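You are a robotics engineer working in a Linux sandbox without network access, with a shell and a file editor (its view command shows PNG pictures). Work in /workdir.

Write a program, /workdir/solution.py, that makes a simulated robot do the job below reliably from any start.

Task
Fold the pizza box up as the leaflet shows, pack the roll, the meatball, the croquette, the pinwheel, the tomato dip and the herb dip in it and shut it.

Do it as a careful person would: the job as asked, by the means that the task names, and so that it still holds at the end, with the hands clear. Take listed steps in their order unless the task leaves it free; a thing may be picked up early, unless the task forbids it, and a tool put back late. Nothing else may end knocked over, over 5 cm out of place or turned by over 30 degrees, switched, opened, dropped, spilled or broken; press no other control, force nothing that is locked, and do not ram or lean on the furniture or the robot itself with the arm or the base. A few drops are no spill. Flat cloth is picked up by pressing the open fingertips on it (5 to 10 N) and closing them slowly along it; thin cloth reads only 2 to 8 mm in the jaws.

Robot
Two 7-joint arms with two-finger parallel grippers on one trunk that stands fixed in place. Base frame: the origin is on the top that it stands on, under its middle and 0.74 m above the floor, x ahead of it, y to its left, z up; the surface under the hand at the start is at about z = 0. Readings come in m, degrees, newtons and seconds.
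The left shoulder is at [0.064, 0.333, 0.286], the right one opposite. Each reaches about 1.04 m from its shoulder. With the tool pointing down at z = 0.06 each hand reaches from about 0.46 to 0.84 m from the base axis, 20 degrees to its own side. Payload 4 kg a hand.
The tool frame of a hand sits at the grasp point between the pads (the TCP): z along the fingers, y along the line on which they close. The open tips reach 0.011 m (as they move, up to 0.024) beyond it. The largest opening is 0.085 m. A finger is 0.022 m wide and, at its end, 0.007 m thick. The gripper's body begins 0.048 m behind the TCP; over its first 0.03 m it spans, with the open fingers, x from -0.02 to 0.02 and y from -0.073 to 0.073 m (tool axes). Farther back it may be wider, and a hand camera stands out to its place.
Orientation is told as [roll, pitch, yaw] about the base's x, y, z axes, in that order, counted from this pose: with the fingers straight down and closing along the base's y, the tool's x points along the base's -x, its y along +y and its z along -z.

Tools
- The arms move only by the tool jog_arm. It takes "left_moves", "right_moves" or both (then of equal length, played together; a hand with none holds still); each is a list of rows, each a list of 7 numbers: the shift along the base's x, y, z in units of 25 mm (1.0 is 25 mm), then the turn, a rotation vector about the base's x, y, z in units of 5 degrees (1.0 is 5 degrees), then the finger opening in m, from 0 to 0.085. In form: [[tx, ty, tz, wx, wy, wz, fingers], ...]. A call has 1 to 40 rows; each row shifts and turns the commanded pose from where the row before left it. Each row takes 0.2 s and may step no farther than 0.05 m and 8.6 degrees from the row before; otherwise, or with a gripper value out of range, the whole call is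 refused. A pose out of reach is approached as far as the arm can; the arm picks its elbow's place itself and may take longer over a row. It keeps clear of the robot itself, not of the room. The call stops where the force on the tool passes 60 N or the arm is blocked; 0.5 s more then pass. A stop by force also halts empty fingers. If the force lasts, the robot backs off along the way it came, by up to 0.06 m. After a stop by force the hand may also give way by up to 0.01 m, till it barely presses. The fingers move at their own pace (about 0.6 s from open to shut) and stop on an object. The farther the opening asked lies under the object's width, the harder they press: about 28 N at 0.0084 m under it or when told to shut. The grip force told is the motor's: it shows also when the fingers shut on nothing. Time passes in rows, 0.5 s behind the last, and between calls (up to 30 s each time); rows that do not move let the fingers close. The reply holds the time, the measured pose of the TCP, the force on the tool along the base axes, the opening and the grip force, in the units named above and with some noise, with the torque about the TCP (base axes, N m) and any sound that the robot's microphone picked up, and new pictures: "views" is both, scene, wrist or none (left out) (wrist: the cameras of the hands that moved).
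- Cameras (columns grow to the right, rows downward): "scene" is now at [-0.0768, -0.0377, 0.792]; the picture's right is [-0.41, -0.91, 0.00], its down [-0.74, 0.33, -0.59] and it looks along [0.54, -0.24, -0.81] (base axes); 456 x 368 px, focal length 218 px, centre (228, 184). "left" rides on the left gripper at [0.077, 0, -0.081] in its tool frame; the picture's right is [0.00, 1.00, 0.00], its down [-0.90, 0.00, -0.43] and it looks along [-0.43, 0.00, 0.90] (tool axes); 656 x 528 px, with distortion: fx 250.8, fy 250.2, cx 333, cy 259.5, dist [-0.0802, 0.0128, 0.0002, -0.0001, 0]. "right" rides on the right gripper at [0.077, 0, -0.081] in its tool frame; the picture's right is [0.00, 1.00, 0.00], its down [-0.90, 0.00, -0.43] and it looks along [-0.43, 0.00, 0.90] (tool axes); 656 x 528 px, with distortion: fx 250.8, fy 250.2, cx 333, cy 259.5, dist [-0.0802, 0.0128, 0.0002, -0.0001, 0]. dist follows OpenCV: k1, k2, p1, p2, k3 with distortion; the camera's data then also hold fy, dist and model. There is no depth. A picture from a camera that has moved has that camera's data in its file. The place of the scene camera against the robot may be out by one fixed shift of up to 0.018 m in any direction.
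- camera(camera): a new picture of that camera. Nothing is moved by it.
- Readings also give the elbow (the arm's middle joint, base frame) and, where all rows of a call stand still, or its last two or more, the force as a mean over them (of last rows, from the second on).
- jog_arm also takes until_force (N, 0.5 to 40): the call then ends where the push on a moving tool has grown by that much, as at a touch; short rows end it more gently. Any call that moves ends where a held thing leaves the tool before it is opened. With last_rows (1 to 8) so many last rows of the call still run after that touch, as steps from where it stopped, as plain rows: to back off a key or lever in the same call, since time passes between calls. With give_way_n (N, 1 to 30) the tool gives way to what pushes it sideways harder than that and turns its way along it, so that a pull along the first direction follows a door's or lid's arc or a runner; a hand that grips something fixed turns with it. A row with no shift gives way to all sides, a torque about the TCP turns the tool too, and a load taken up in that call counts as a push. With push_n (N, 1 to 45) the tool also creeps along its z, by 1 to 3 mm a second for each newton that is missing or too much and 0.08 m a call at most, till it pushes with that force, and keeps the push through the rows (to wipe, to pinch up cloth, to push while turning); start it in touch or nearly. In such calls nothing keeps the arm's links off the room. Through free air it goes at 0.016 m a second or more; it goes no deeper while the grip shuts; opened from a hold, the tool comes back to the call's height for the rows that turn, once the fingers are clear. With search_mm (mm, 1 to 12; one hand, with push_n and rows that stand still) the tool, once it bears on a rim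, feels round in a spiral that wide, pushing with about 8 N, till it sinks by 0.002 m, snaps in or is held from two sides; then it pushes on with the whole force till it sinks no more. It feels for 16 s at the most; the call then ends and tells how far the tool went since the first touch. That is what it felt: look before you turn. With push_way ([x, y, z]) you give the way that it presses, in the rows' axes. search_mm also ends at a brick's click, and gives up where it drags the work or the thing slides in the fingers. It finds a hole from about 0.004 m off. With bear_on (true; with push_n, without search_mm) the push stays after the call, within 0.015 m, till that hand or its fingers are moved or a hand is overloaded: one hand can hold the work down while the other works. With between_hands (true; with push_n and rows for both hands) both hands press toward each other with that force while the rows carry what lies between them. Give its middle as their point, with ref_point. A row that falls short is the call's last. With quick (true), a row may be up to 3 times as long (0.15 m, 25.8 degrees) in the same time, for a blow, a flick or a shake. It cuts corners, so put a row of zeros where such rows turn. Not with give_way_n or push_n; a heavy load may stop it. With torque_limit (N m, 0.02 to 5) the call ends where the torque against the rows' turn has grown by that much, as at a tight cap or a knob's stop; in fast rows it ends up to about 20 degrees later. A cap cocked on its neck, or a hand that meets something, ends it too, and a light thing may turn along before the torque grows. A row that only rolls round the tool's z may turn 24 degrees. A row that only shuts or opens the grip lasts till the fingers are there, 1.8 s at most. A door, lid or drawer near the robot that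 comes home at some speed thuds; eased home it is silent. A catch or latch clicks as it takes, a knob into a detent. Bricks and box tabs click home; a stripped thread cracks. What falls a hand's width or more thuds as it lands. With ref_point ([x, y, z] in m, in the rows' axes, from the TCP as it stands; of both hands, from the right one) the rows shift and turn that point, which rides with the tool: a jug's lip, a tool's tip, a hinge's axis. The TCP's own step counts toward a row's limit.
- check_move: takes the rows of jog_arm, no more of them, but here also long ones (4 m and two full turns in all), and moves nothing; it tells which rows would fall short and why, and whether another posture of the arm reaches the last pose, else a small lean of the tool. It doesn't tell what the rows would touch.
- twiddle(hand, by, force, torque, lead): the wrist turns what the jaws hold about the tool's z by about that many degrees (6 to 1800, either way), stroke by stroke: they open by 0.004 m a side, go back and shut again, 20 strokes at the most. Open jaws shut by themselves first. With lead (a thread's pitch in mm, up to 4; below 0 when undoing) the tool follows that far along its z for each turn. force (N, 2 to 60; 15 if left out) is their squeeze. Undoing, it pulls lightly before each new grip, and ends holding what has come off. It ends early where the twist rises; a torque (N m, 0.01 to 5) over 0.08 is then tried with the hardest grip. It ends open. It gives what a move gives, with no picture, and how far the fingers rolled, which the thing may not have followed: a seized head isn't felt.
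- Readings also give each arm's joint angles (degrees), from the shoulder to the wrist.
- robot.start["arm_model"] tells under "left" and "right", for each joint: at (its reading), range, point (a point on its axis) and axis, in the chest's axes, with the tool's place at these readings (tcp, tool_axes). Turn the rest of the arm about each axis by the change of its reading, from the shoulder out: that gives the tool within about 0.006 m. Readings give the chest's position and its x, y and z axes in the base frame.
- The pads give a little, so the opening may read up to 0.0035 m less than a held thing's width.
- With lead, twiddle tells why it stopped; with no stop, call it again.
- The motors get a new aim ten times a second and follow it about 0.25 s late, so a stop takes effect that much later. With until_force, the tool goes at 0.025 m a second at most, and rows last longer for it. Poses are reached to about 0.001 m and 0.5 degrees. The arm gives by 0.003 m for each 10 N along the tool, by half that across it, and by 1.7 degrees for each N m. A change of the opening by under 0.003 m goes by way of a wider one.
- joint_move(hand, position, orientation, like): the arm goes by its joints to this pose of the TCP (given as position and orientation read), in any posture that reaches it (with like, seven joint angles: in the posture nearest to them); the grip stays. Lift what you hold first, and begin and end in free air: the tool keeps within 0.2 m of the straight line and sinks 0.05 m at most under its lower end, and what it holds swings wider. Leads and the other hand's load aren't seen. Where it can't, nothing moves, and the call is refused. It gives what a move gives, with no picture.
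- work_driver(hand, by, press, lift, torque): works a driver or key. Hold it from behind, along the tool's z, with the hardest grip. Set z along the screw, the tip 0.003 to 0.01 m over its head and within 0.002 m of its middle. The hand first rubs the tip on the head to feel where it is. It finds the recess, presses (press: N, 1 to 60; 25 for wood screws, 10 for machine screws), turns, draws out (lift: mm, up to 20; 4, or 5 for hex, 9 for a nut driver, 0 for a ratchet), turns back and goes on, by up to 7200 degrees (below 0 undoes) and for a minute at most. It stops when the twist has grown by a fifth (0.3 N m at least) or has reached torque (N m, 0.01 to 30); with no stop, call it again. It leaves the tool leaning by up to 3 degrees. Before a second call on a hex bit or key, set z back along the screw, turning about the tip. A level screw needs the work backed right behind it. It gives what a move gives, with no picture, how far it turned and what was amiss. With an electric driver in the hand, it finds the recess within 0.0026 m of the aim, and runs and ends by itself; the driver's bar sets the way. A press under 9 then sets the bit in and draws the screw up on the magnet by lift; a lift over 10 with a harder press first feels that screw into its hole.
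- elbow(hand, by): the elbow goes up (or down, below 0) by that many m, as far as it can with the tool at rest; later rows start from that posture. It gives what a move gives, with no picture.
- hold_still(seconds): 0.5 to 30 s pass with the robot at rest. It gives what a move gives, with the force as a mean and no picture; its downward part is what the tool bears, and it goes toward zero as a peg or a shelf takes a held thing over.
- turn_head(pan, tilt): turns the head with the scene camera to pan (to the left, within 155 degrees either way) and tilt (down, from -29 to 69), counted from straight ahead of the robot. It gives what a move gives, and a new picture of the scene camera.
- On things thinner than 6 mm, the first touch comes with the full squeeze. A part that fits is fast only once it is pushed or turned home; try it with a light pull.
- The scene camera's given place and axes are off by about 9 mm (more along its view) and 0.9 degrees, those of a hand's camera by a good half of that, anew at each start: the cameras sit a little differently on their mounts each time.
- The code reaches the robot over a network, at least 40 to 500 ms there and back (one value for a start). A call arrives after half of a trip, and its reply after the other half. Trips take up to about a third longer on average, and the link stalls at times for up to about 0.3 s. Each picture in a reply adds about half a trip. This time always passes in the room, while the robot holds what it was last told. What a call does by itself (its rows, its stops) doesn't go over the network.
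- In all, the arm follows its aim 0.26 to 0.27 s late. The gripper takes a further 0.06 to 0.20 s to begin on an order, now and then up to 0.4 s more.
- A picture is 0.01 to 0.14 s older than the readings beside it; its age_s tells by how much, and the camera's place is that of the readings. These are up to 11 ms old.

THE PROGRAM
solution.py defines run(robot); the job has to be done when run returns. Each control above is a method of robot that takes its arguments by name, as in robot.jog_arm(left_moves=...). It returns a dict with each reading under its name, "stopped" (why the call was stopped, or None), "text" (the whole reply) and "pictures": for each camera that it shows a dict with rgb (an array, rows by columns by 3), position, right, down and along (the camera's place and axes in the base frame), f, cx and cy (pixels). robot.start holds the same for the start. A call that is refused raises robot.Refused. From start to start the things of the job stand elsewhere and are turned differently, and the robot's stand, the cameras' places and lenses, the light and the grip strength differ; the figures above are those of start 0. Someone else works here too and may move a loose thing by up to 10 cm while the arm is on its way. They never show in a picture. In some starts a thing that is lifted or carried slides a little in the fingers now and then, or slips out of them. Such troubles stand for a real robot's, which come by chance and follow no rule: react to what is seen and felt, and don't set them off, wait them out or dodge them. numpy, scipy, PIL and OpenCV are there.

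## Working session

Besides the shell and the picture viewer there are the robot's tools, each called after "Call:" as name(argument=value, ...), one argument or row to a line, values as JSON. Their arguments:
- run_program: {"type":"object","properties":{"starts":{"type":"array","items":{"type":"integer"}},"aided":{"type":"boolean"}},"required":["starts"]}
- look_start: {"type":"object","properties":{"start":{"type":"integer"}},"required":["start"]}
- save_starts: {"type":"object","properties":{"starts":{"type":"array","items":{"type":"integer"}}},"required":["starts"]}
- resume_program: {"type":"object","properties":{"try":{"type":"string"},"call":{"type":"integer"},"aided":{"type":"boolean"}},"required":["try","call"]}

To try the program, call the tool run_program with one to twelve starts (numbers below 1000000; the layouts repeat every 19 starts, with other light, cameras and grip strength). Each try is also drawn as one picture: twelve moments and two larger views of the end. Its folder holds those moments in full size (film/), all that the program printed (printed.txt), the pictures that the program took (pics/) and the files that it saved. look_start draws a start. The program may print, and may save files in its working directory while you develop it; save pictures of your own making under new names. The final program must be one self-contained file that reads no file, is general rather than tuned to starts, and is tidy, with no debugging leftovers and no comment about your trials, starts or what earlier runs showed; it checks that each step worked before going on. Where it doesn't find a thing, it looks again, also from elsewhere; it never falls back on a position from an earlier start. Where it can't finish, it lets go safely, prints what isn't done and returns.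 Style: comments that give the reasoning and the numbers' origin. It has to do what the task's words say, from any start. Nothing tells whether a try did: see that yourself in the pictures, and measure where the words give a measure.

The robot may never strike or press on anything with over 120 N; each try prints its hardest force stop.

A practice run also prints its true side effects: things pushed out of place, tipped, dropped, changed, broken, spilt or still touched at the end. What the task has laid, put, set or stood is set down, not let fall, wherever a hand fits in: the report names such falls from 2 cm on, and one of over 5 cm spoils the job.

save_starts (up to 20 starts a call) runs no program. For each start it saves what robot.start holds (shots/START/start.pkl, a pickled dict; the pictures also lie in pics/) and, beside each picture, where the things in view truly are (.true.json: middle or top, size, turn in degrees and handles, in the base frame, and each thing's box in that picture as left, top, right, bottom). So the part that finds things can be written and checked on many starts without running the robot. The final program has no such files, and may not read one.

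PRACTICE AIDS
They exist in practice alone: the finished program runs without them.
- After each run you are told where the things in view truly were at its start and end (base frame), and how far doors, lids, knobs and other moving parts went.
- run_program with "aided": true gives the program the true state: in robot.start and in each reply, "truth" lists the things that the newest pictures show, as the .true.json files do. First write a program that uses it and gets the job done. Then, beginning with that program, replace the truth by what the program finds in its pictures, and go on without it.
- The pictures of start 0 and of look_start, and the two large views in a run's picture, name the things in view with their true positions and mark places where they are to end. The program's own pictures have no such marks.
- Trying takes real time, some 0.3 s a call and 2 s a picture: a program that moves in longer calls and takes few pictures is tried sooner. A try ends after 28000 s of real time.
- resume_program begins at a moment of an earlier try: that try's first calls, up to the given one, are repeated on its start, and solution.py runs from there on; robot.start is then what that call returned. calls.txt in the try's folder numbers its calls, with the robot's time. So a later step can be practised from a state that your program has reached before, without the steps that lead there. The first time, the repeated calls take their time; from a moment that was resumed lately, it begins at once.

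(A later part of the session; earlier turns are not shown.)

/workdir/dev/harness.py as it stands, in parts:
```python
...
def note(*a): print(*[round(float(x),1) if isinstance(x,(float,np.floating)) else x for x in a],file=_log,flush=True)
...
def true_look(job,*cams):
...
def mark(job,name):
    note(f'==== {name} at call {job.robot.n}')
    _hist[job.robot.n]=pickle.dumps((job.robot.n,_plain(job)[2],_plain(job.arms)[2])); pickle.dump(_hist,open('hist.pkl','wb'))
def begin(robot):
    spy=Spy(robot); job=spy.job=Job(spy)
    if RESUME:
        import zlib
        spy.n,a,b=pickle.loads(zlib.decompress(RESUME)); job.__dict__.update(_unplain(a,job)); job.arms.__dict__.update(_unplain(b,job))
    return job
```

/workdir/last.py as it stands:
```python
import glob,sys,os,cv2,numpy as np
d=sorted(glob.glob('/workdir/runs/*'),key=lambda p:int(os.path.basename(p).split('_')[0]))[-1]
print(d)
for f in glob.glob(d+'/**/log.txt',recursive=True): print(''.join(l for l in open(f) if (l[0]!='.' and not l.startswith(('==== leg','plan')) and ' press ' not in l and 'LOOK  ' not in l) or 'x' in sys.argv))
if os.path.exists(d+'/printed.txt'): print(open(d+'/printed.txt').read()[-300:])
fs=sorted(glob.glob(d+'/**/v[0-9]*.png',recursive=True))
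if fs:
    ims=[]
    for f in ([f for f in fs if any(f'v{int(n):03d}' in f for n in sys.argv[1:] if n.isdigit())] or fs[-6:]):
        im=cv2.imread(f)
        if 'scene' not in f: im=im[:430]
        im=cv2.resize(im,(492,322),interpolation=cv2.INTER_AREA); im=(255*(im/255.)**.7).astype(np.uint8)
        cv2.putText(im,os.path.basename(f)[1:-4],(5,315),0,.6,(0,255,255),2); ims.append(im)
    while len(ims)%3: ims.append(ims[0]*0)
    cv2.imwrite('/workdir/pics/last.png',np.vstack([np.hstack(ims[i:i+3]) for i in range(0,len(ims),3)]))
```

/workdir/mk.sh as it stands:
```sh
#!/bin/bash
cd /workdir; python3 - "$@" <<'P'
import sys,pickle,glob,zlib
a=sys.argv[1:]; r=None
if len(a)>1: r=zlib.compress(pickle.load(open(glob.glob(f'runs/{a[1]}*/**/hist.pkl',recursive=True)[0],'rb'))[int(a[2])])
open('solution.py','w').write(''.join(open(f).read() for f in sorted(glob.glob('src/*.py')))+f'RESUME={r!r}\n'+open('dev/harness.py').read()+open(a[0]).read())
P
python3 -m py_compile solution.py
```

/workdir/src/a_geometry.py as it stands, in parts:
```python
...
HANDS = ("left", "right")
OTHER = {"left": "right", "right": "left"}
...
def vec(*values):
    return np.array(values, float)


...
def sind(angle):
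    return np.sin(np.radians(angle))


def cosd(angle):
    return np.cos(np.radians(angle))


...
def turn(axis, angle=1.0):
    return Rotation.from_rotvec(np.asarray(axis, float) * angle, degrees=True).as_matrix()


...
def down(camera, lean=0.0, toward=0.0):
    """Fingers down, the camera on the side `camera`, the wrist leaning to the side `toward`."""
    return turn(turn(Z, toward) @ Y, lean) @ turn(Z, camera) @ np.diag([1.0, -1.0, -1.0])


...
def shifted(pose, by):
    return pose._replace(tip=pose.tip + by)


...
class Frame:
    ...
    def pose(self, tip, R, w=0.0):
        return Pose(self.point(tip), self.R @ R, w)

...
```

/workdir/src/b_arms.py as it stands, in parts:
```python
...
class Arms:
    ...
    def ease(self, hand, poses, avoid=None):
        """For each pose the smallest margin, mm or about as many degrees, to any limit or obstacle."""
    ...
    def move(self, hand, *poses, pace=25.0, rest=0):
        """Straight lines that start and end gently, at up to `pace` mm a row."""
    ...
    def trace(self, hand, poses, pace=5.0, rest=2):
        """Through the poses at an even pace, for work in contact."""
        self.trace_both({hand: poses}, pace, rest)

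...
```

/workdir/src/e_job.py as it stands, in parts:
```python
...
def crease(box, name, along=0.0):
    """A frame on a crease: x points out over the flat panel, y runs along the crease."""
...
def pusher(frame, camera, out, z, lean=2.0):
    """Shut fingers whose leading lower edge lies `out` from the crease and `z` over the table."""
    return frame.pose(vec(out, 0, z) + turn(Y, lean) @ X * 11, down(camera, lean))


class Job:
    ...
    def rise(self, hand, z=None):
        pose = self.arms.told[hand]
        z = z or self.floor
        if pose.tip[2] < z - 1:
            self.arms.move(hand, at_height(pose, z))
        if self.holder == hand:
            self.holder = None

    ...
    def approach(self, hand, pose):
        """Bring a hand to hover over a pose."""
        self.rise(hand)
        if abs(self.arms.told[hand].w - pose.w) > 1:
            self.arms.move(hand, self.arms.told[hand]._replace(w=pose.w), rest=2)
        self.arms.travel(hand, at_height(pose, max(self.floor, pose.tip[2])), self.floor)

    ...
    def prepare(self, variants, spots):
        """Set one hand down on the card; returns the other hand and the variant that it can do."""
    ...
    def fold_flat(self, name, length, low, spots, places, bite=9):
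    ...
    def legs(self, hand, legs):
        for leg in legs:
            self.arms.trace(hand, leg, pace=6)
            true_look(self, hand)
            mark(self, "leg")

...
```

```bash
cd /workdir && python3 last.py
```

```text
/workdir/runs/031_start17
#314 LOOK FW=89 IW=94 LBE=87 LFE=90 LS=90 RBE=86 RS=90 WT=85 [283.2 -50.6] -163.2 
==== moved at call 314
#323 LOOK LLW=90 RFE=90 [283.2 -50.5] -163.1 
#324 634s lift_edge l[140.8 182.3   0.1] e[-0.2 -0.7  1.1] w0.3 F[-0.3  0.5  2. ] 
#327 LOOK RLW=6 [285.2 -49.1] -163.3 
#328 644s fold_flat l[ 81.6 183.7   7.8] e[1.1 0.7 1.6] w0.3 F[ 1.5 -2.6  5.3] 
#329 645s fold_flat l[ 81.  183.7   6.3] e[0.5 0.7 1.6] w0.3 F[ 0.6 -1.6  3.9] 
#330 LOOK RLW=169 [286.1 -48.6] -163.8 
#333 LOOK RLW=92 [286.1 -48.6] -163.8 
==== rw at call 333
#345 673s lift_edge r[-24.7 307.1  -0. ] e[0.3 0.5 1.1] w0.0 F[-0.5  0.2  2.1] 
#346 677s lift_edge r[-26.4 284.8  27. ] e[-1.4  6.7  4.8] w0.0 F[ 0.8 13.4 13.1] 
#348 LOOK LF=26 [284.4 -49.5] -163.1 
#349 683s fold_flat r[-25.3 245.8  10.1] e[-0.3 -0.3  2.5] w0.0 F[-1.3  0.7  4.4] 
#350 685s fold_flat r[-25.1 245.7   6.8] e[-0.1 -0.4  1.2] w0.0 F[ 1.1 -0.6  4.5] 
#351 LOOK LF=168 [284.4 -49.7] -163.1 
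#354 LOOK LF=91 [284.3 -49.9] -162.8 
==== flap at call 354
```

```bash
cd /workdir && cat > dev/e6.py <<'P'
def run(robot):
    j=begin(robot); a=j.arms; L,R=HANDS
    fr=crease(j.box,'back wall')
    def arc(c,aa,b=5): return [pusher(fr,c,(184.4-b)*cosd(t)-.5*b*sind(t),(184.4-.4*b)*sind(t)-.7-4*sind(t)) for t in aa]
    V={c:[pusher(fr,c,192,0)]+arc(c,(30,60,90)) for c in (0,180)}
    h,c=j.prepare(V,[(u,-35) for u in (-40,0,40)])
    j.approach(h,V[c][0]); j.relocate(h); fr=crease(j.box,'back wall'); mark(j,'ready')
    a.move(h,pusher(fr,c,192,-.7))
    j.legs(h,[arc(c,(0,0,0,3,6,9,12,15)),arc(c,range(15,41,5)),arc(c,range(40,66,5)),arc(c,range(65,91,5)),[pusher(fr,c,170,175)]])
P
./mk.sh dev/e6.py 031 354
```

```text
(no output)
```

Call:
resume_program(
  try="031_start17",
  call=354,
  aided=true,
)

```text
start 17: the program ran to its end; ended at 732 s after 20 calls; force stops 0; side effects: pizza box is still touched; picture: runs/032_start17/film.png
truly, at the start (base frame, m): pizza box middle [0.24, -0.305, 0.002], turned 121.0 degrees; roll middle [0.348, -0.679, 0.019], turned -20.0 degrees; pizza box inside top [0.238, -0.306, 0.003], turned 121.0 degrees; meatball middle [0.367, -0.609, 0.019], turned -20.0 degrees; croquette middle [0.271, -0.658, 0.017], turned -20.0 degrees; pinwheel middle [0.29, -0.588, 0.014], turned -20.0 degrees; tomato dip middle [0.362, -0.007, 0.015], turned 10.0 degrees; herb dip middle [0.12, -0.059, 0.015], turned 151.0 degrees; baking tray middle [0.319, -0.633, 0.006], turned 75.0 degrees; pizza box leaflet middle [-0.071, -0.66, 0.133], turned 105.0 degrees; pizza box left lid wing middle [0.131, -0.495, 0.002], turned to 0.0 degrees (shut 90.0, open 0.0); pin wheel middle [0.3, 0.11, 0.006], turned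 -79.0 degrees; pizza box left back ear middle [0.217, -0.454, 0.002], turned to 0.0 degrees (shut 90.0, open 0.0); pizza box inner wall middle [0.363, -0.232, 0.002], turned to 0.0 degrees (shut 90.0, open 0.0); pin wheel middle [0.3, 0.2, 0.006], turned -90.0 degrees; pizza box wall top middle [0.343, -0.243, 0.002], turned to -0.0 degrees (shut 90.0, open 0.0)
truly, at the end (base frame, m): pizza box middle [0.284, -0.049, 0.001], turned -163.0 degrees; roll middle [0.348, -0.679, 0.019], turned -20.0 degrees; meatball middle [0.367, -0.609, 0.019], turned -20.0 degrees; pinwheel middle [0.29, -0.588, 0.014], turned -20.0 degrees; tomato dip middle [0.388, 0.119, 0.015], turned 10.0 degrees; herb dip middle [0.388, 0.21, 0.015], turned 151.0 degrees; pizza box inner wall middle [0.264, 0.017, 0.023], turned to 94.3 degrees (shut 90.0, open 0.0); pizza box wall top middle [0.262, 0.021, 0.042], turned to 84.6 degrees (shut 90.0, open 0.0); pizza box front wall middle [0.261, 0.024, 0.022], turned to 89.3 degrees (shut 90.0, open 0.0); pizza box right side middle [0.192, -0.078, 0.022], turned to 89.4 degrees (shut 90.0, open 0.0); pizza box left side middle [0.376, -0.021, 0.022], turned to 89.9 degrees (shut 90.0, open 0.0); pizza box right back ear middle [0.236, -0.143, 0.022], turned to 85.6 degrees (shut 90.0, open 0.0); pizza box back wall middle [0.313, -0.142, 0.002], turned to 0.1 degrees (shut 90.0, open 0.0); pizza box left back ear middle [0.377, -0.099, 0.021], turned to 86.5 degrees (shut 90.0, open 0.0); pin wheel middle [0.3, 0.11, 0.006], turned -79.0 degrees; pin wheel middle [0.21, 0.11, 0.006], turned -57.0 degrees
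truly, parts that move: pizza box left lid wing turns from 90 (shut) to 0 (open) degrees: 0 at the start, 0 to 90.2 on the way, 90.2 at the end; pizza box left back ear turns from 90 (shut) to 0 (open) degrees: 0 at the start, 0 to 86.6 on the way, 86.5 at the end; pizza box inner wall turns from 90 (shut) to 0 (open) degrees: 0 at the start, 0 to 95.7 on the way, 94.3 at the end; pizza box wall top turns from 90 (shut) to 0 (open) degrees: -0 at the start, -0 to 85.1 on the way, 84.6 at the end; pizza box lid turns from 90 (shut) to 0 (open) degrees: 0.2 at the start, 0 to 35.7 on the way, 10.1 at the end; pizza box right lid wing turns from 90 (shut) to 0 (open) degrees: 0.7 at the start, 0.7 to 168.8 on the way, 92.3 at the end; pizza box back wall turns from 90 (shut) to 0 (open) degrees: -0.2 at the start, -0.3 to 11.8 on the way, 0.1 at the end; pizza box right back ear turns from 90 (shut) to 0 (open) degrees: 85.7 at the start, 85.6 to 85.7 on the way, 85.6 at the end
```

```bash
cd /workdir && python3 last.py
```

```text
/workdir/runs/032_start17
#363 LOOK IW=94 LS=90 LF=91 RBE=86 RS=89 WT=85 [284.2 -49.7] -163.1 
==== ready at call 363
#364 707s run r[  0.3 277.5  -0.1] e[ 0.3 -0.2  1. ] w0.0 F[ 0.5 -1.4  5.6] 
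#365 711s legs r[ -0.5 263.3  45.6] e[-0.5  5.   0.5] w0.0 F[ 1.5 11.7  2.8] 
#366 LOOK BW=6 LLW=90 L=11 LF=96 RLW=92 [284.1 -49.9] -162.9 
#367 715s legs r[ -0.4 222.6 113.6] e[-0.4  1.  -0. ] w0.0 F[-0.2  4.   1.8] 
#368 LOOK BW=12 L=36 LF=93 [284.3 -50.1] -162.9 
#370 LOOK BW=0 LBE=86 LFE=90 RFE=90 [284.3 -50.3] -162.9 
```

```bash
cd /workdir && cat > dev/e6.py <<'P'
def run(robot):
    j=begin(robot); a=j.arms; L,R=HANDS
    fr=crease(j.box,'back wall')
    def G(o,z,lean,w,c): return fr.pose(vec(o,0,z)-turn(Y,lean)@X*w/2,down(c,lean),w)
    def route(c): return [G(196,6,30,70,c),G(168,8,30,70,c)]+[G(25+(140-t/9)*cosd(t),(140-t/9)*sind(t),min(30,(100-t)*.5),70,c) for t in range(10,101,10)]
    c=max((90,270),key=lambda c:a.ease(R,route(c)).min()); P=route(c); note(a.ease(R,P))
    j.approach(R,P[0]); a.move(R,P[0])
    j.legs(R,[P[:5],P[5:8],P[8:10],P[10:],P[:5:-1]])
P
./mk.sh dev/e6.py 032 374
```

```text
(no output)
```

Call:
resume_program(
  try="032_start17",
  call=374,
  aided=true,
)

```text
start 17: the program crashed; ended at 756 s after 10 calls; force stops 0; side effects: pizza box is still touched; pizza box lid is still touched; picture: runs/033_start17/film.png
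truly, at the start (base frame, m): pizza box middle [0.24, -0.305, 0.002], turned 121.0 degrees; roll middle [0.348, -0.679, 0.019], turned -20.0 degrees; pizza box inside top [0.238, -0.306, 0.003], turned 121.0 degrees; meatball middle [0.367, -0.609, 0.019], turned -20.0 degrees; croquette middle [0.271, -0.658, 0.017], turned -20.0 degrees; pinwheel middle [0.29, -0.588, 0.014], turned -20.0 degrees; tomato dip middle [0.362, -0.007, 0.015], turned 10.0 degrees; herb dip middle [0.12, -0.059, 0.015], turned 151.0 degrees; baking tray middle [0.319, -0.633, 0.006], turned 75.0 degrees; pizza box leaflet middle [-0.071, -0.66, 0.133], turned 105.0 degrees; pizza box left lid wing middle [0.131, -0.495, 0.002], turned to 0.0 degrees (shut 90.0, open 0.0); pin wheel middle [0.3, 0.11, 0.006], turned -79.0 degrees; pizza box left back ear middle [0.217, -0.454, 0.002], turned to 0.0 degrees (shut 90.0, open 0.0); pizza box inner wall middle [0.363, -0.232, 0.002], turned to 0.0 degrees (shut 90.0, open 0.0); pin wheel middle [0.3, 0.2, 0.006], turned -90.0 degrees; pizza box wall top middle [0.343, -0.243, 0.002], turned to -0.0 degrees (shut 90.0, open 0.0)
truly, at the end (base frame, m): pizza box middle [0.285, -0.051, 0.001], turned -163.0 degrees; pizza box inside top [0.285, -0.052, 0.003], turned -163.0 degrees; tomato dip middle [0.388, 0.119, 0.015], turned 10.0 degrees; herb dip middle [0.388, 0.21, 0.015], turned 151.0 degrees; pizza box lid flap middle [0.311, -0.136, 0.156], turned to 91.5 degrees (shut 90.0, open 0.0); pizza box inner wall middle [0.264, 0.016, 0.023], turned to 94.3 degrees (shut 90.0, open 0.0); pizza box wall top middle [0.263, 0.02, 0.042], turned to 84.6 degrees (shut 90.0, open 0.0); pizza box front wall middle [0.262, 0.023, 0.022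], turned to 89.3 degrees (shut 90.0, open 0.0); pizza box lid middle [0.317, -0.155, 0.086], turned to 73.8 degrees (shut 90.0, open 0.0); pizza box left front ear middle [0.331, 0.041, 0.021], turned to 89.5 degrees (shut 90.0, open 0.0); pizza box right side middle [0.192, -0.079, 0.022], turned to 89.4 degrees (shut 90.0, open 0.0); pizza box left side middle [0.377, -0.022, 0.022], turned to 89.9 degrees (shut 90.0, open 0.0); pizza box left lid wing middle [0.4, -0.114, 0.088], turned to 90.1 degrees (shut 90.0, open 0.0); pizza box right lid wing middle [0.225, -0.168, 0.088], turned to 92.2 degrees (shut 90.0, open 0.0); pizza box right back ear middle [0.236, -0.144, 0.022], turned to 85.6 degrees (shut 90.0, open 0.0); pizza box back wall middle [0.313, -0.142, 0.008], turned to 19.8 degrees (shut 90.0, open 0.0)
truly, parts that move: pizza box left lid wing turns from 90 (shut) to 0 (open) degrees: 0 at the start, 0 to 90.2 on the way, 90.1 at the end; pizza box left back ear turns from 90 (shut) to 0 (open) degrees: 0 at the start, 0 to 86.5 on the way, 86.5 at the end; pizza box inner wall turns from 90 (shut) to 0 (open) degrees: 0 at the start, 0 to 94.3 on the way, 94.3 at the end; pizza box wall top turns from 90 (shut) to 0 (open) degrees: -0 at the start, -0 to 84.6 on the way, 84.6 at the end; pizza box lid turns from 90 (shut) to 0 (open) degrees: 0.3 at the start, 0 to 73.8 on the way, 73.8 at the end; pizza box right lid wing turns from 90 (shut) to 0 (open) degrees: 92.3 at the start, 92.2 to 92.3 on the way, 92.2 at the end; pizza box back wall turns from 90 (shut) to 0 (open) degrees: -0.3 at the start, -0.3 to 19.8 on the way, 19.8 at the end; pizza box lid flap turns from 90 (shut) to 0 (open) degrees: 91.4 at the start, 91.4 to 96.1 on the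 way, 91.5 at the end
Traceback (most recent call last):
  File "solution.py", line 697, in run
    j.legs(R,[P[:5],P[5:8],P[8:10],P[10:],P[:5:-1]])
    ~~~~~~^^^^^^^^^^^^^^^^^^^^^^^^^^^^^^^^^^^^^^^^^^
  File "solution.py", line 577, in legs
    self.arms.trace(hand, leg, pace=6)
    ~~~~~~~~~~~~~~~^^^^^^^^^^^^^^^^^^^
  File "solution.py", line 278, in trace
    self.trace_both({hand: poses}, pace, rest)
    ~~~~~~~~~~~~~~~^^^^^^^^^^^^^^^^^^^^^^^^^^^
  File "solution.py", line 287, in trace_both
    self.finish({hand: path[1:] + path[-1:] * rest for hand, path in paths.items()})
    ~~~~~~~~~~~^^^^^^^^^^^^^^^^^^^^^^^^^^^^^^^^^^^^^^^^^^^^^^^^^^^^^^^^^^^^^^^^^^^^^
  File "solution.py", line 290, in finish
    if not self.play(paths):
           ~~~~~~~~~^^^^^^^
  File "solution.py", line 258, in play
    raise Failed("a pose was out of reach")
<run_path>.Failed: a pose was out of reach
```

```bash
cd /workdir && python3 last.py
```

```text
/workdir/runs/033_start17
[50.2 50.2 50.2 50.2 50.1 50.1 50.1 50.1 50.1 50.1 50.1 50.1]
#379 LOOK FW=89 IW=94 LFE=90 LLW=90 LS=90 L=29 LF=92 RBE=86 RLW=92 RS=89 WT=85 [284.9 -52. ] -162.9 
#381 LOOK L=49 [284.9 -52. ] -162.9 
#383 LOOK L=68 [285.1 -52. ] -162.9 
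#384 756s legs r[ -1.2  74.3 135.2] e[-1.2 32.   8.2] w70.0 F[ 1.   1.4 -0.1]  right hand out of reach, approached as far as the arm can: row 3 (row 3: the arm would meet the other arm; short by 0.00

~~~~^^^^^^^^^^^^^^^^^^^^^^^^^^^^^^^^^^^^^^^^^^^^^^^^^^^^^^^^^^^^^^^^^^^^^
  File "solution.py", line 290, in finish
    if not self.play(paths):
           ~~~~~~~~~^^^^^^^
  File "solution.py", line 258, in play
    raise Failed("a pose was out of reach")
<run_path>.Failed: a pose was out of reach
```

```bash
cd /workdir
cat > dev/e6.py <<'P'
def run(robot):
    j=begin(robot); a=j.arms; L,R=HANDS
    fr=crease(j.box,'back wall')
    a.move(R,shifted(a.told[R],fr.R@vec(110,0,0))); j.floor=150; j.rise(R)
    def route(c): return [pusher(fr,c,*p) for p in ((190,25,45),(80,22,45),(45,26,35),(20,30,25),(0,32,18),(40,30,25),(100,80,30),(110,140,25),(0,160,10),(-55,150,5),(-88,122,5))]
    h,c=j.prepare({c:route(c) for c in (0,180)},[(u,-38) for u in (-40,0,40)])
    P=route(c); j.approach(h,P[0]); a.move(h,P[0]); mark(j,'ready')
    j.legs(h,[P[:3],P[3:5],P[5:8],P[8:10]])
    o=OTHER[h]; a.move(o,shifted(a.told[o],-a.told[o].R[:,2]*60)); a.move(o,shifted(a.told[o],j.box.R@vec(0,-90,20))); j.holder=None
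    def T(t,r=122): return pusher(fr,c,-r*cosd(t)+1.5*sind(t),41.6+r*sind(t)+1.5*cosd(t),0)
    for leg in ([T(50),T(42)],[T(36),T(30)],[T(20),T(14)],[T(7)],[T(0)],[T(-2)],[T(5)],[T(15),T(30),T(45)]):
        a.trace(h,leg,pace=6); true_look(j,o); mark(j,'leg')
P
./mk.sh dev/e6.py 033 383
```

```text
(no output)
```

Call:
resume_program(
  try="033_start17",
  call=383,
  aided=true,
)

```text
start 17: the program ran to its end; ended at 832 s after 40 calls; force stops 0; side effects: none; picture: runs/034_start17/film.png
truly, at the start (base frame, m): pizza box middle [0.24, -0.305, 0.002], turned 121.0 degrees; roll middle [0.348, -0.679, 0.019], turned -20.0 degrees; pizza box inside top [0.238, -0.306, 0.003], turned 121.0 degrees; meatball middle [0.367, -0.609, 0.019], turned -20.0 degrees; croquette middle [0.271, -0.658, 0.017], turned -20.0 degrees; pinwheel middle [0.29, -0.588, 0.014], turned -20.0 degrees; tomato dip middle [0.362, -0.007, 0.015], turned 10.0 degrees; herb dip middle [0.12, -0.059, 0.015], turned 151.0 degrees; baking tray middle [0.319, -0.633, 0.006], turned 75.0 degrees; pizza box leaflet middle [-0.071, -0.66, 0.133], turned 105.0 degrees; pizza box left lid wing middle [0.131, -0.495, 0.002], turned to 0.0 degrees (shut 90.0, open 0.0); pin wheel middle [0.3, 0.11, 0.006], turned -79.0 degrees; pizza box left back ear middle [0.217, -0.454, 0.002], turned to 0.0 degrees (shut 90.0, open 0.0); pizza box inner wall middle [0.363, -0.232, 0.002], turned to 0.0 degrees (shut 90.0, open 0.0); pin wheel middle [0.3, 0.2, 0.006], turned -90.0 degrees; pizza box wall top middle [0.343, -0.243, 0.002], turned to -0.0 degrees (shut 90.0, open 0.0)
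truly, at the end (base frame, m): pizza box middle [0.283, -0.029, 0.002], turned -166.0 degrees; pizza box inside top [0.283, -0.031, 0.003], turned -166.0 degrees; tomato dip middle [0.388, 0.119, 0.015], turned 10.0 degrees; herb dip middle [0.388, 0.21, 0.015], turned 151.0 degrees; pin wheel middle [0.3, 0.11, 0.006], turned -79.0 degrees; pizza box wall top middle [0.265, 0.042, 0.042], turned to 84.9 degrees (shut 90.0, open 0.0); pizza box front wall middle [0.264, 0.046, 0.022], turned to 89.3 degrees (shut 90.0, open 0.0); pizza box inner wall middle [0.266, 0.039, 0.023], turned to 94.0 degrees (shut 90.0, open 0.0); pin wheel middle [0.3, 0.2, 0.006], turned -90.0 degrees; pin wheel middle [0.21, 0.11, 0.006], turned -57.0 degrees; pizza box left side middle [0.376, -0.006, 0.022], turned to 89.9 degrees (shut 90.0, open 0.0); pin wheel middle [0.21, 0.2, 0.006], turned -68.0 degrees; pizza box right back ear middle [0.229, -0.12, 0.022], turned to 85.3 degrees (shut 90.0, open 0.0); pizza box left back ear middle [0.372, -0.084, 0.021], turned to 86.3 degrees (shut 90.0, open 0.0); pizza box right side middle [0.189, -0.052, 0.022], turned to 89.3 degrees (shut 90.0, open 0.0); pizza box back wall middle [0.306, -0.123, 0.003], turned to 4.3 degrees (shut 90.0, open 0.0)
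truly, parts that move: pizza box left lid wing turns from 90 (shut) to 0 (open) degrees: 0 at the start, 0 to 90.1 on the way, 90.1 at the end; pizza box left back ear turns from 90 (shut) to 0 (open) degrees: 0 at the start, 0 to 86.5 on the way, 86.3 at the end; pizza box inner wall turns from 90 (shut) to 0 (open) degrees: 0 at the start, 0 to 94.3 on the way, 94 at the end; pizza box wall top turns from 90 (shut) to 0 (open) degrees: -0 at the start, -0 to 84.9 on the way, 84.9 at the end; pizza box front wall turns from 90 (shut) to 0 (open) degrees: 89.3 at the start, 89.3 to 90.1 on the way, 89.3 at the end; pizza box right side turns from 90 (shut) to 0 (open) degrees: 89.4 at the start, 89.3 to 89.4 on the way, 89.3 at the end; pizza box left side turns from 90 (shut) to 0 (open) degrees: 89.9 at the start, 89.9 to 89.9 on the way, 89.9 at the end; pizza box right back ear turns from 90 (shut) to 0 (open) degrees: 85.6 at the start, 85.3 to 85.6 on the way, 85.3 at the end
```

```bash
cd /workdir && python3 last.py
```

```text
/workdir/runs/034_start17
==== ready at call 397
#398 789s legs r[ -0.2 140.3  19.3] e[-0.2 11.6 -0.4] w0.0 F[ 4.7 19.6  4.6] 
#399 LOOK FW=90 IW=94 LLW=90 LS=90 L=61 LF=135 RBE=86 RLW=92 WT=85 [285.2 -52.6] -163.0 
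#400 792s legs r[  3.3 103.4  29.1] e[ 3.3 18.2  0.5] w0.0 F[ 7.6 37.2  8.4] 
#401 LOOK BW=13 LBE=86 L=69 LF=156 [281.5 -24.8] -167.2 
#403 LOOK BW=4 L=31 LF=92 RFE=90 [283.  -30.8] -166.0 
#405 LOOK RS=89 [283.  -31.7] -166.1 
```

```bash
cd /workdir && ls && ls src dev && cat mk.sh && wc -l src/* dev/*
```

```text
__pycache__
dev
g.py
geo.py
k0.py
last.py
maps.py
mk.sh
pics
runs
shots
solution.py
src
start0
tab.py
dev:
e1.py
e2.py
e3.py
e4.py
e5.py
e6.py
harness.py
lib.py

src:
a_geometry.py
b_arms.py
e_job.py
#!/bin/bash
cd /workdir; python3 - "$@" <<'P'
import sys,pickle,glob,zlib
a=sys.argv[1:]; r=None
if len(a)>1: r=zlib.compress(pickle.load(open(glob.glob(f'runs/{a[1]}*/**/hist.pkl',recursive=True)[0],'rb'))[int(a[2])])
open('solution.py','w').write(''.join(open(f).read() for f in sorted(glob.glob('src/*.py')))+f'RESUME={r!r}\n'+open('dev/harness.py').read()+open(a[0]).read())
P
python3 -m py_compile solution.py
  123 src/a_geometry.py
  219 src/b_arms.py
  277 src/e_job.py
   26 dev/e1.py
   27 dev/e2.py
   16 dev/e3.py
   20 dev/e4.py
   19 dev/e5.py
   12 dev/e6.py
   69 dev/harness.py
  118 dev/lib.py
  926 total
```

```bash
cd /workdir && cat src/a_geometry.py src/b_arms.py
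```

```text
"""Fold a pizza box from its flat blank, pack six things in it and shut it.

Lengths are in mm, angles in degrees and forces in N throughout.
"""
import itertools
import re
from collections import namedtuple

import cv2
import numpy as np
from scipy import ndimage
from scipy.optimize import least_squares
from scipy.spatial.transform import Rotation


class Failed(Exception):
    """A step did not work."""


# ---------------------------------------------------------------- geometry

HANDS = ("left", "right")
OTHER = {"left": "right", "right": "left"}
OPEN = 85.0

# tip: the point midway between the fingertips' ends; R: the tool's axes; w: the opening.
Pose = namedtuple("Pose", "tip R w")


def vec(*values):
    return np.array(values, float)


X, Y, Z = np.eye(3)


def sind(angle):
    return np.sin(np.radians(angle))


def cosd(angle):
    return np.cos(np.radians(angle))


def norm(v):
    return np.linalg.norm(v, axis=-1)


def unit(v):
    return v / np.maximum(norm(v), 1e-9)[..., None]


def wrap(angle):
    return (angle + 180) % 360 - 180


def azimuth(v):
    return np.degrees(np.arctan2(v[1], v[0]))


def turn(axis, angle=1.0):
    return Rotation.from_rotvec(np.asarray(axis, float) * angle, degrees=True).as_matrix()


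def turn_between(first, second):
    return Rotation.from_matrix(second @ first.T).as_rotvec(degrees=True)


def down(camera, lean=0.0, toward=0.0):
    """Fingers down, the camera on the side `camera`, the wrist leaning to the side `toward`."""
    return turn(turn(Z, toward) @ Y, lean) @ turn(Z, camera) @ np.diag([1.0, -1.0, -1.0])


def tip_reach(w):
    """Fingertips beyond the TCP: 11 open, 24 shut, on the arc of a 57.5 mm link."""
    return np.sqrt(57.5 ** 2 - (w / 2 - 5.5) ** 2) - 33.0


def tcp_of(pose):
    return pose.tip - pose.R[:, 2] * tip_reach(pose.w)


def with_opening(pose, w):
    """The same TCP with another opening."""
    return Pose(tcp_of(pose) + pose.R[:, 2] * tip_reach(w), pose.R, w)


def shifted(pose, by):
    return pose._replace(tip=pose.tip + by)


def at_height(pose, z):
    return shifted(pose, Z * (z - pose.tip[2]))


def blend(a, b, t):
    return Pose(a.tip + (b.tip - a.tip) * t, turn(turn_between(a.R, b.R), t) @ a.R, a.w + (b.w - a.w) * t)


class Frame:
    """A frame turned about the vertical."""

    def __init__(self, origin, yaw):
        self.origin = vec(*origin, 0)[:3]
        self.yaw = wrap(yaw)
        self.R = turn(Z, yaw)

    def point(self, local):
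        return np.asarray(local, float) @ self.R.T + self.origin

    def local(self, point):
        return (np.asarray(point, float) - self.origin) @ self.R

    def pose(self, tip, R, w=0.0):
        return Pose(self.point(tip), self.R @ R, w)

    def local_pose(self, pose):
        return Pose(self.local(pose.tip), self.R.T @ pose.R, pose.w)

    def child(self, origin, yaw):
        return Frame(self.point(vec(*origin, 0)[:3]), self.yaw + yaw)


# ---------------------------------------------------------------- the arms

# From robot.start["arm_model"] with all joints at zero: a ball shoulder, an elbow and a ball wrist.
UPPER_ARM, FOREARM, WRIST_TO_TCP = 420.8, 314.3, 309.5
SIDE = {"left": 1, "right": -1}
SHOULDER = {hand: vec(60, 330 * SIDE[hand], 285.8) for hand in HANDS}
JOINT_LIMITS = vec(175, 126, 175, 145, 175, 117, 175)

# Balls that cover a hand, as seen by the other hand's camera:
# x, y, the share of the opening that adds to y, z from the TCP when shut, radius.
FINGER_BALLS = np.array([(0, 4, .5, 13, 11), (0, 5, .5, -6, 13), (0, 16, .5, -26, 17),
                         (0, 34, .27, -45, 17), (0, 48, .1, -64, 16)])
HAND_BALLS = np.vstack([FINGER_BALLS, FINGER_BALLS * vec(1, -1, -1, 1, 1),
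                        [(0, 0, 0, -68, 30), (0, 0, 0, -100, 41), (77, 0, 0, -92, 30), (55, 0, 0, -125, 25)],
                        [(0, 0, 0, z, 46) for z in (-140, -182, -225, -267, -WRIST_TO_TCP)]])
FOREARM_SHARES = np.linspace(0, 6 / 7, 7)
UPPER_ARM_SHARES = np.linspace(.4, .88, 5)
RADII = np.r_[HAND_BALLS[:, 4], [48] * len(FOREARM_SHARES), [52] * len(UPPER_ARM_SHARES)]

# Balls (x, y, z, radius) that cover the arms' feet, the head's post with its foot, and the head.
BODY = np.array([(60, 330 * s, z, r) for s in (1, -1)
                 for z, r in ((0, 50), (45, 50), (90, 50), (135, 50), (180, 50), (230, 55), (286, 66))]
                + [(0, 0, 0, 57), (0, 0, 45, 57), (0, 0, 85, 50), (58, 0, 103, 30), (-100, 0, 790, 100)]
                + [(-5 - .14 * h, 0, 100 + h, 30) for h in range(0, 640, 40)], float)


def postures(hand, poses):
    """Joint angles, covering balls and spare reach for each pose, with the elbow straight up."""
    R = np.array([p.R for p in poses])
    w = np.array([p.w for p in poses], float)
    tool = R[:, :, 2]
    tcp = np.array([p.tip for p in poses]) - tool * tip_reach(w)[:, None]
    shoulder, side = SHOULDER[hand], SIDE[hand]
    wrist = tcp - WRIST_TO_TCP * tool
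    span, line = norm(wrist - shoulder), unit(wrist - shoulder)
    along = (UPPER_ARM ** 2 - FOREARM ** 2 + span ** 2) / (2 * span)
    off = np.sqrt(np.maximum(UPPER_ARM ** 2 - along ** 2, 1))
    elbow = shoulder + along[:, None] * line + off[:, None] * unit(Z - line * line[:, 2:])
    upper, fore = unit(elbow - shoulder), unit(wrist - elbow)
    hinge = unit(np.cross(Z, line))
    wrist_hinge = unit(np.cross(fore, tool))

    def angle(a, b, axis):
        return np.degrees(np.arctan2((np.cross(a, b) * axis).sum(-1), (a * b).sum(-1)))

    joints = np.stack([-side * angle(Y, hinge, Z), angle(Z, upper, hinge), 0 * span, angle(upper, fore, hinge),
                       side * angle(hinge, wrist_hinge, fore), angle(fore, tool, wrist_hinge),
                       side * angle(wrist_hinge, -R[:, :, 1], tool)], -1)
    x, y, share, z, _ = HAND_BALLS.T
    pulled_back = (tip_reach(0) - tip_reach(w))[:, None] * np.abs(2 * share)
    local = np.stack(np.broadcast_arrays(x, y + share * w[:, None], z - pulled_back), -1)
    balls = np.concatenate([tcp[:, None] + local @ R.transpose(0, 2, 1),
                            elbow[:, None] + FOREARM_SHARES[:, None] * (wrist - elbow)[:, None],
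                            shoulder + UPPER_ARM_SHARES[:, None] * (elbow - shoulder)[:, None]], 1)
    return joints, balls, UPPER_ARM + FOREARM - span


def pose_at(hand, joints, w):
    """Forward kinematics."""
    side, q = SIDE[hand], joints
    upper = Rotation.from_euler("ZY", [-side * q[0], q[1]], degrees=True).as_matrix()
    fore = upper @ Rotation.from_euler("ZY", [side * q[2], q[3]], degrees=True).as_matrix()
    tool = fore @ Rotation.from_euler("ZYZ", [side * q[4], q[5], side * q[6] + 180], degrees=True).as_matrix()
    wrist = SHOULDER[hand] + UPPER_ARM * upper[:, 2] + FOREARM * fore[:, 2]
    return Pose(wrist + (WRIST_TO_TCP + tip_reach(w)) * tool[:, 2], tool, w)


def gaps(balls, obstacles):
    """For each posture's balls, the smallest gap to the obstacle balls (x, y, z, radius)."""
    centres = obstacles[:, :3]
    squares = (balls ** 2).sum(-1)[..., None] + (centres ** 2).sum(-1) - 2 * balls @ centres.T
    return (np.sqrt(np.maximum(squares, 0)) - obstacles[:, 3] - RADII[:, None]).min((-1, -2))


def arm_balls(hand, poses):
    """The room that an arm takes up in these poses, as obstacle balls."""
    balls = postures(hand, poses)[1]
    return np.c_[balls.reshape(-1, 3), np.tile(RADII, len(poses))]


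class Arms:
    """Moves the two arms and keeps track of the poses that they were told."""

    carrying = False

    def __init__(self, robot):
        self.robot = robot
        self.reply = robot.start
        self.told = {hand: self.measured(hand)._replace(w=OPEN) for hand in HANDS}
        # Walls may stand close by: the links stay in this box, which grows only
        # toward places where things of the job are seen to lie.
        self.room = np.array([(-200.0, -510.0), (620.0, 510.0)])
        self.obstacles = np.zeros((0, 4))

    def measured(self, hand):
        R = Rotation.from_euler("xyz", self.reply[hand + "_orientation"], degrees=True).as_matrix() @ down(180)
        w = self.reply[hand + "_width"] * 1000
        return Pose(np.array(self.reply[hand + "_position"]) * 1000 + R[:, 2] * tip_reach(w), R, w)

    def joints(self, hand):
        return np.array(self.reply[hand + "_joint angles"])

    def force(self, hand):
        return np.array(self.reply[hand + "_contact_force"])

    def ease(self, hand, poses, avoid=None):
        """For each pose the smallest margin, mm or about as many degrees, to any limit or obstacle."""
        joints, balls, spare = postures(hand, poses)
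        margins = (JOINT_LIMITS - np.abs(joints) - vec(5, 5, 5, 1, 10, 2, 12)) * vec(1, 1, 1, 4, 1, 2, 1)
        obstacles = np.vstack([BODY, self.obstacles] + ([] if avoid is None else [avoid]))
        walls = np.minimum(balls[..., :2] - self.room[0], self.room[1] - balls[..., :2]).min(-1) - RADII
        # A nearly straight wrist or elbow makes the joints race.
        return np.min([margins.min(1), 2 * (joints[:, 5] - 12), spare - 12, gaps(balls, obstacles), walls.min(1)], 0)

    def play(self, paths, **options):
        """Go through one pose a row with each hand named. Returns False if the call was stopped."""
        first, count = 0, max(len(path) for path in paths.values())
        while first < count:
            moves = {}
            for hand, path in paths.items():
                rows = moves[hand + "_moves"] = []
                for index in range(first, min(count, first + 40)):
                    last, pose = self.told[hand], path[min(index, len(path) - 1)]
                    rows.append(np.r_[(tcp_of(pose) - tcp_of(last)) / 25, turn_between(last.R, pose.R) / 5,
                                      np.clip(pose.w, 0, OPEN) / 1000].tolist())
                    self.told[hand] = pose
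            self.reply = self.robot.jog_arm(**moves, **options)
            stopped, short = self.reply["stopped"], "out of reach" in self.reply["text"]
            if not stopped and not short:
                first += 40
                continue
            for hand in paths:
                self.told[hand] = with_opening(self.measured(hand), self.told[hand].w)
            if short:
                raise Failed("a pose was out of reach")
            # Card that both fingers touched counts as held, so leaving it ends a call too.
            if "left the tool" not in stopped or self.carrying:
                return False
            first += int(re.search(r"row (\d+)", stopped + " row 40").group(1))
            first = min(first, count - 1)
        return True

    def move(self, hand, *poses, pace=25.0, rest=0):
        """Straight lines that start and end gently, at up to `pace` mm a row."""
        path, last = [], self.told[hand]
        for pose in poses:
            length, angle = norm(pose.tip - last.tip), norm(turn_between(last.R, pose.R))
            count = int(max(1.5 * length / pace, angle / 5, np.sqrt(length / 1.5), np.sqrt(angle))) + 1
            path += [blend(last, pose, t * t * (3 - 2 * t)) for t in np.arange(1, count + 1) / count]
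            last = pose
        self.finish({hand: path + path[-1:] * rest})

    def trace(self, hand, poses, pace=5.0, rest=2):
        """Through the poses at an even pace, for work in contact."""
        self.trace_both({hand: poses}, pace, rest)

    def trace_both(self, routes, pace=5.0, rest=2):
        paths = {hand: [self.told[hand]] for hand in routes}
        for poses in zip(*routes.values()):
            legs = [(path[-1], pose) for path, pose in zip(paths.values(), poses)]
            count = int(max(max(norm(b.tip - a.tip) / pace, norm(turn_between(a.R, b.R)) / 4) for a, b in legs)) + 1
            for path, (a, b) in zip(paths.values(), legs):
                path += [blend(a, b, t) for t in np.arange(1, count + 1) / count]
        self.finish({hand: path[1:] + path[-1:] * rest for hand, path in paths.items()})

    def finish(self, paths):
        if not self.play(paths):
            raise Failed("a move was stopped: %s" % self.reply["stopped"])

    def grip(self, hand, w):
        """Set the opening with the TCP at rest; returns the opening reached."""
        self.finish({hand: [with_opening(self.told[hand], w)] * 3})
        return self.measured(hand).w

    def swing(self, hand, pose):
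        """A move by the joints, which ends with the elbow straight up."""
        orientation = Rotation.from_matrix(pose.R @ down(180).T).as_euler("xyz", degrees=True)
        self.reply = self.robot.joint_move(hand=hand, position=(tcp_of(pose) / 1000).tolist(),
                                           orientation=orientation.tolist(),
                                           like=postures(hand, [pose])[0][0].tolist())
        self.told[hand] = pose
        if self.reply["stopped"]:
            self.told[hand] = self.measured(hand)._replace(w=pose.w)
            raise Failed("a move was stopped: %s" % self.reply["stopped"])

    def way_margin(self, hand, stops, floor, avoid):
        """The smallest margin along joint moves through these poses."""
        joints = postures(hand, stops)[0]
        poses = [pose_at(hand, a + (b - a) * t, stops[0].w) for a, b in zip(joints, joints[1:])
                 for t in np.linspace(0, 1, int(np.max(np.abs(b - a) / vec(3, 3, 3, 3, 6, 5, 15))) + 3)[1:]]
        return min(self.ease(hand, poses, avoid).min(), min(pose.tip[2] for pose in poses) - floor + 20)

    def travel(self, hand, goal, floor, avoid=None):
        """Go through free air to the goal with the fingertips over `floor`, clear of the other arm."""
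        start = self.told[hand]
        goal = goal._replace(w=start.w)
        other = arm_balls(OTHER[hand], [self.told[OTHER[hand]]])
        avoid = other if avoid is None else np.vstack([other, avoid])
        wanted = min(12, self.ease(hand, [start, goal], avoid).min() - 3)
        random = np.random.default_rng(0)
        best_margin, best = -np.inf, None
        for attempt in range(400):
            # First the direct way, then ever wider detours from both of its ends.
            spread = min(15 + 4 * attempt, 170)
            detours = [shifted(pose, random.normal(0, spread, 3) * vec(1, 1, 0) + Z * random.uniform(0, 1.5 * spread))
                       for pose in (start, goal)] if attempt else []
            if detours and self.ease(hand, detours, avoid).min() < wanted:
                continue
            margin = self.way_margin(hand, [start] + detours + [goal], floor, avoid)
            if margin > best_margin:
                best_margin, best = margin, detours + [goal]
            if margin >= wanted:
                break
        if best_margin < min(wanted, 0):
            raise Failed("no free way for the %s arm" % hand)
        for pose in best:
            self.swing(hand, pose)
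```

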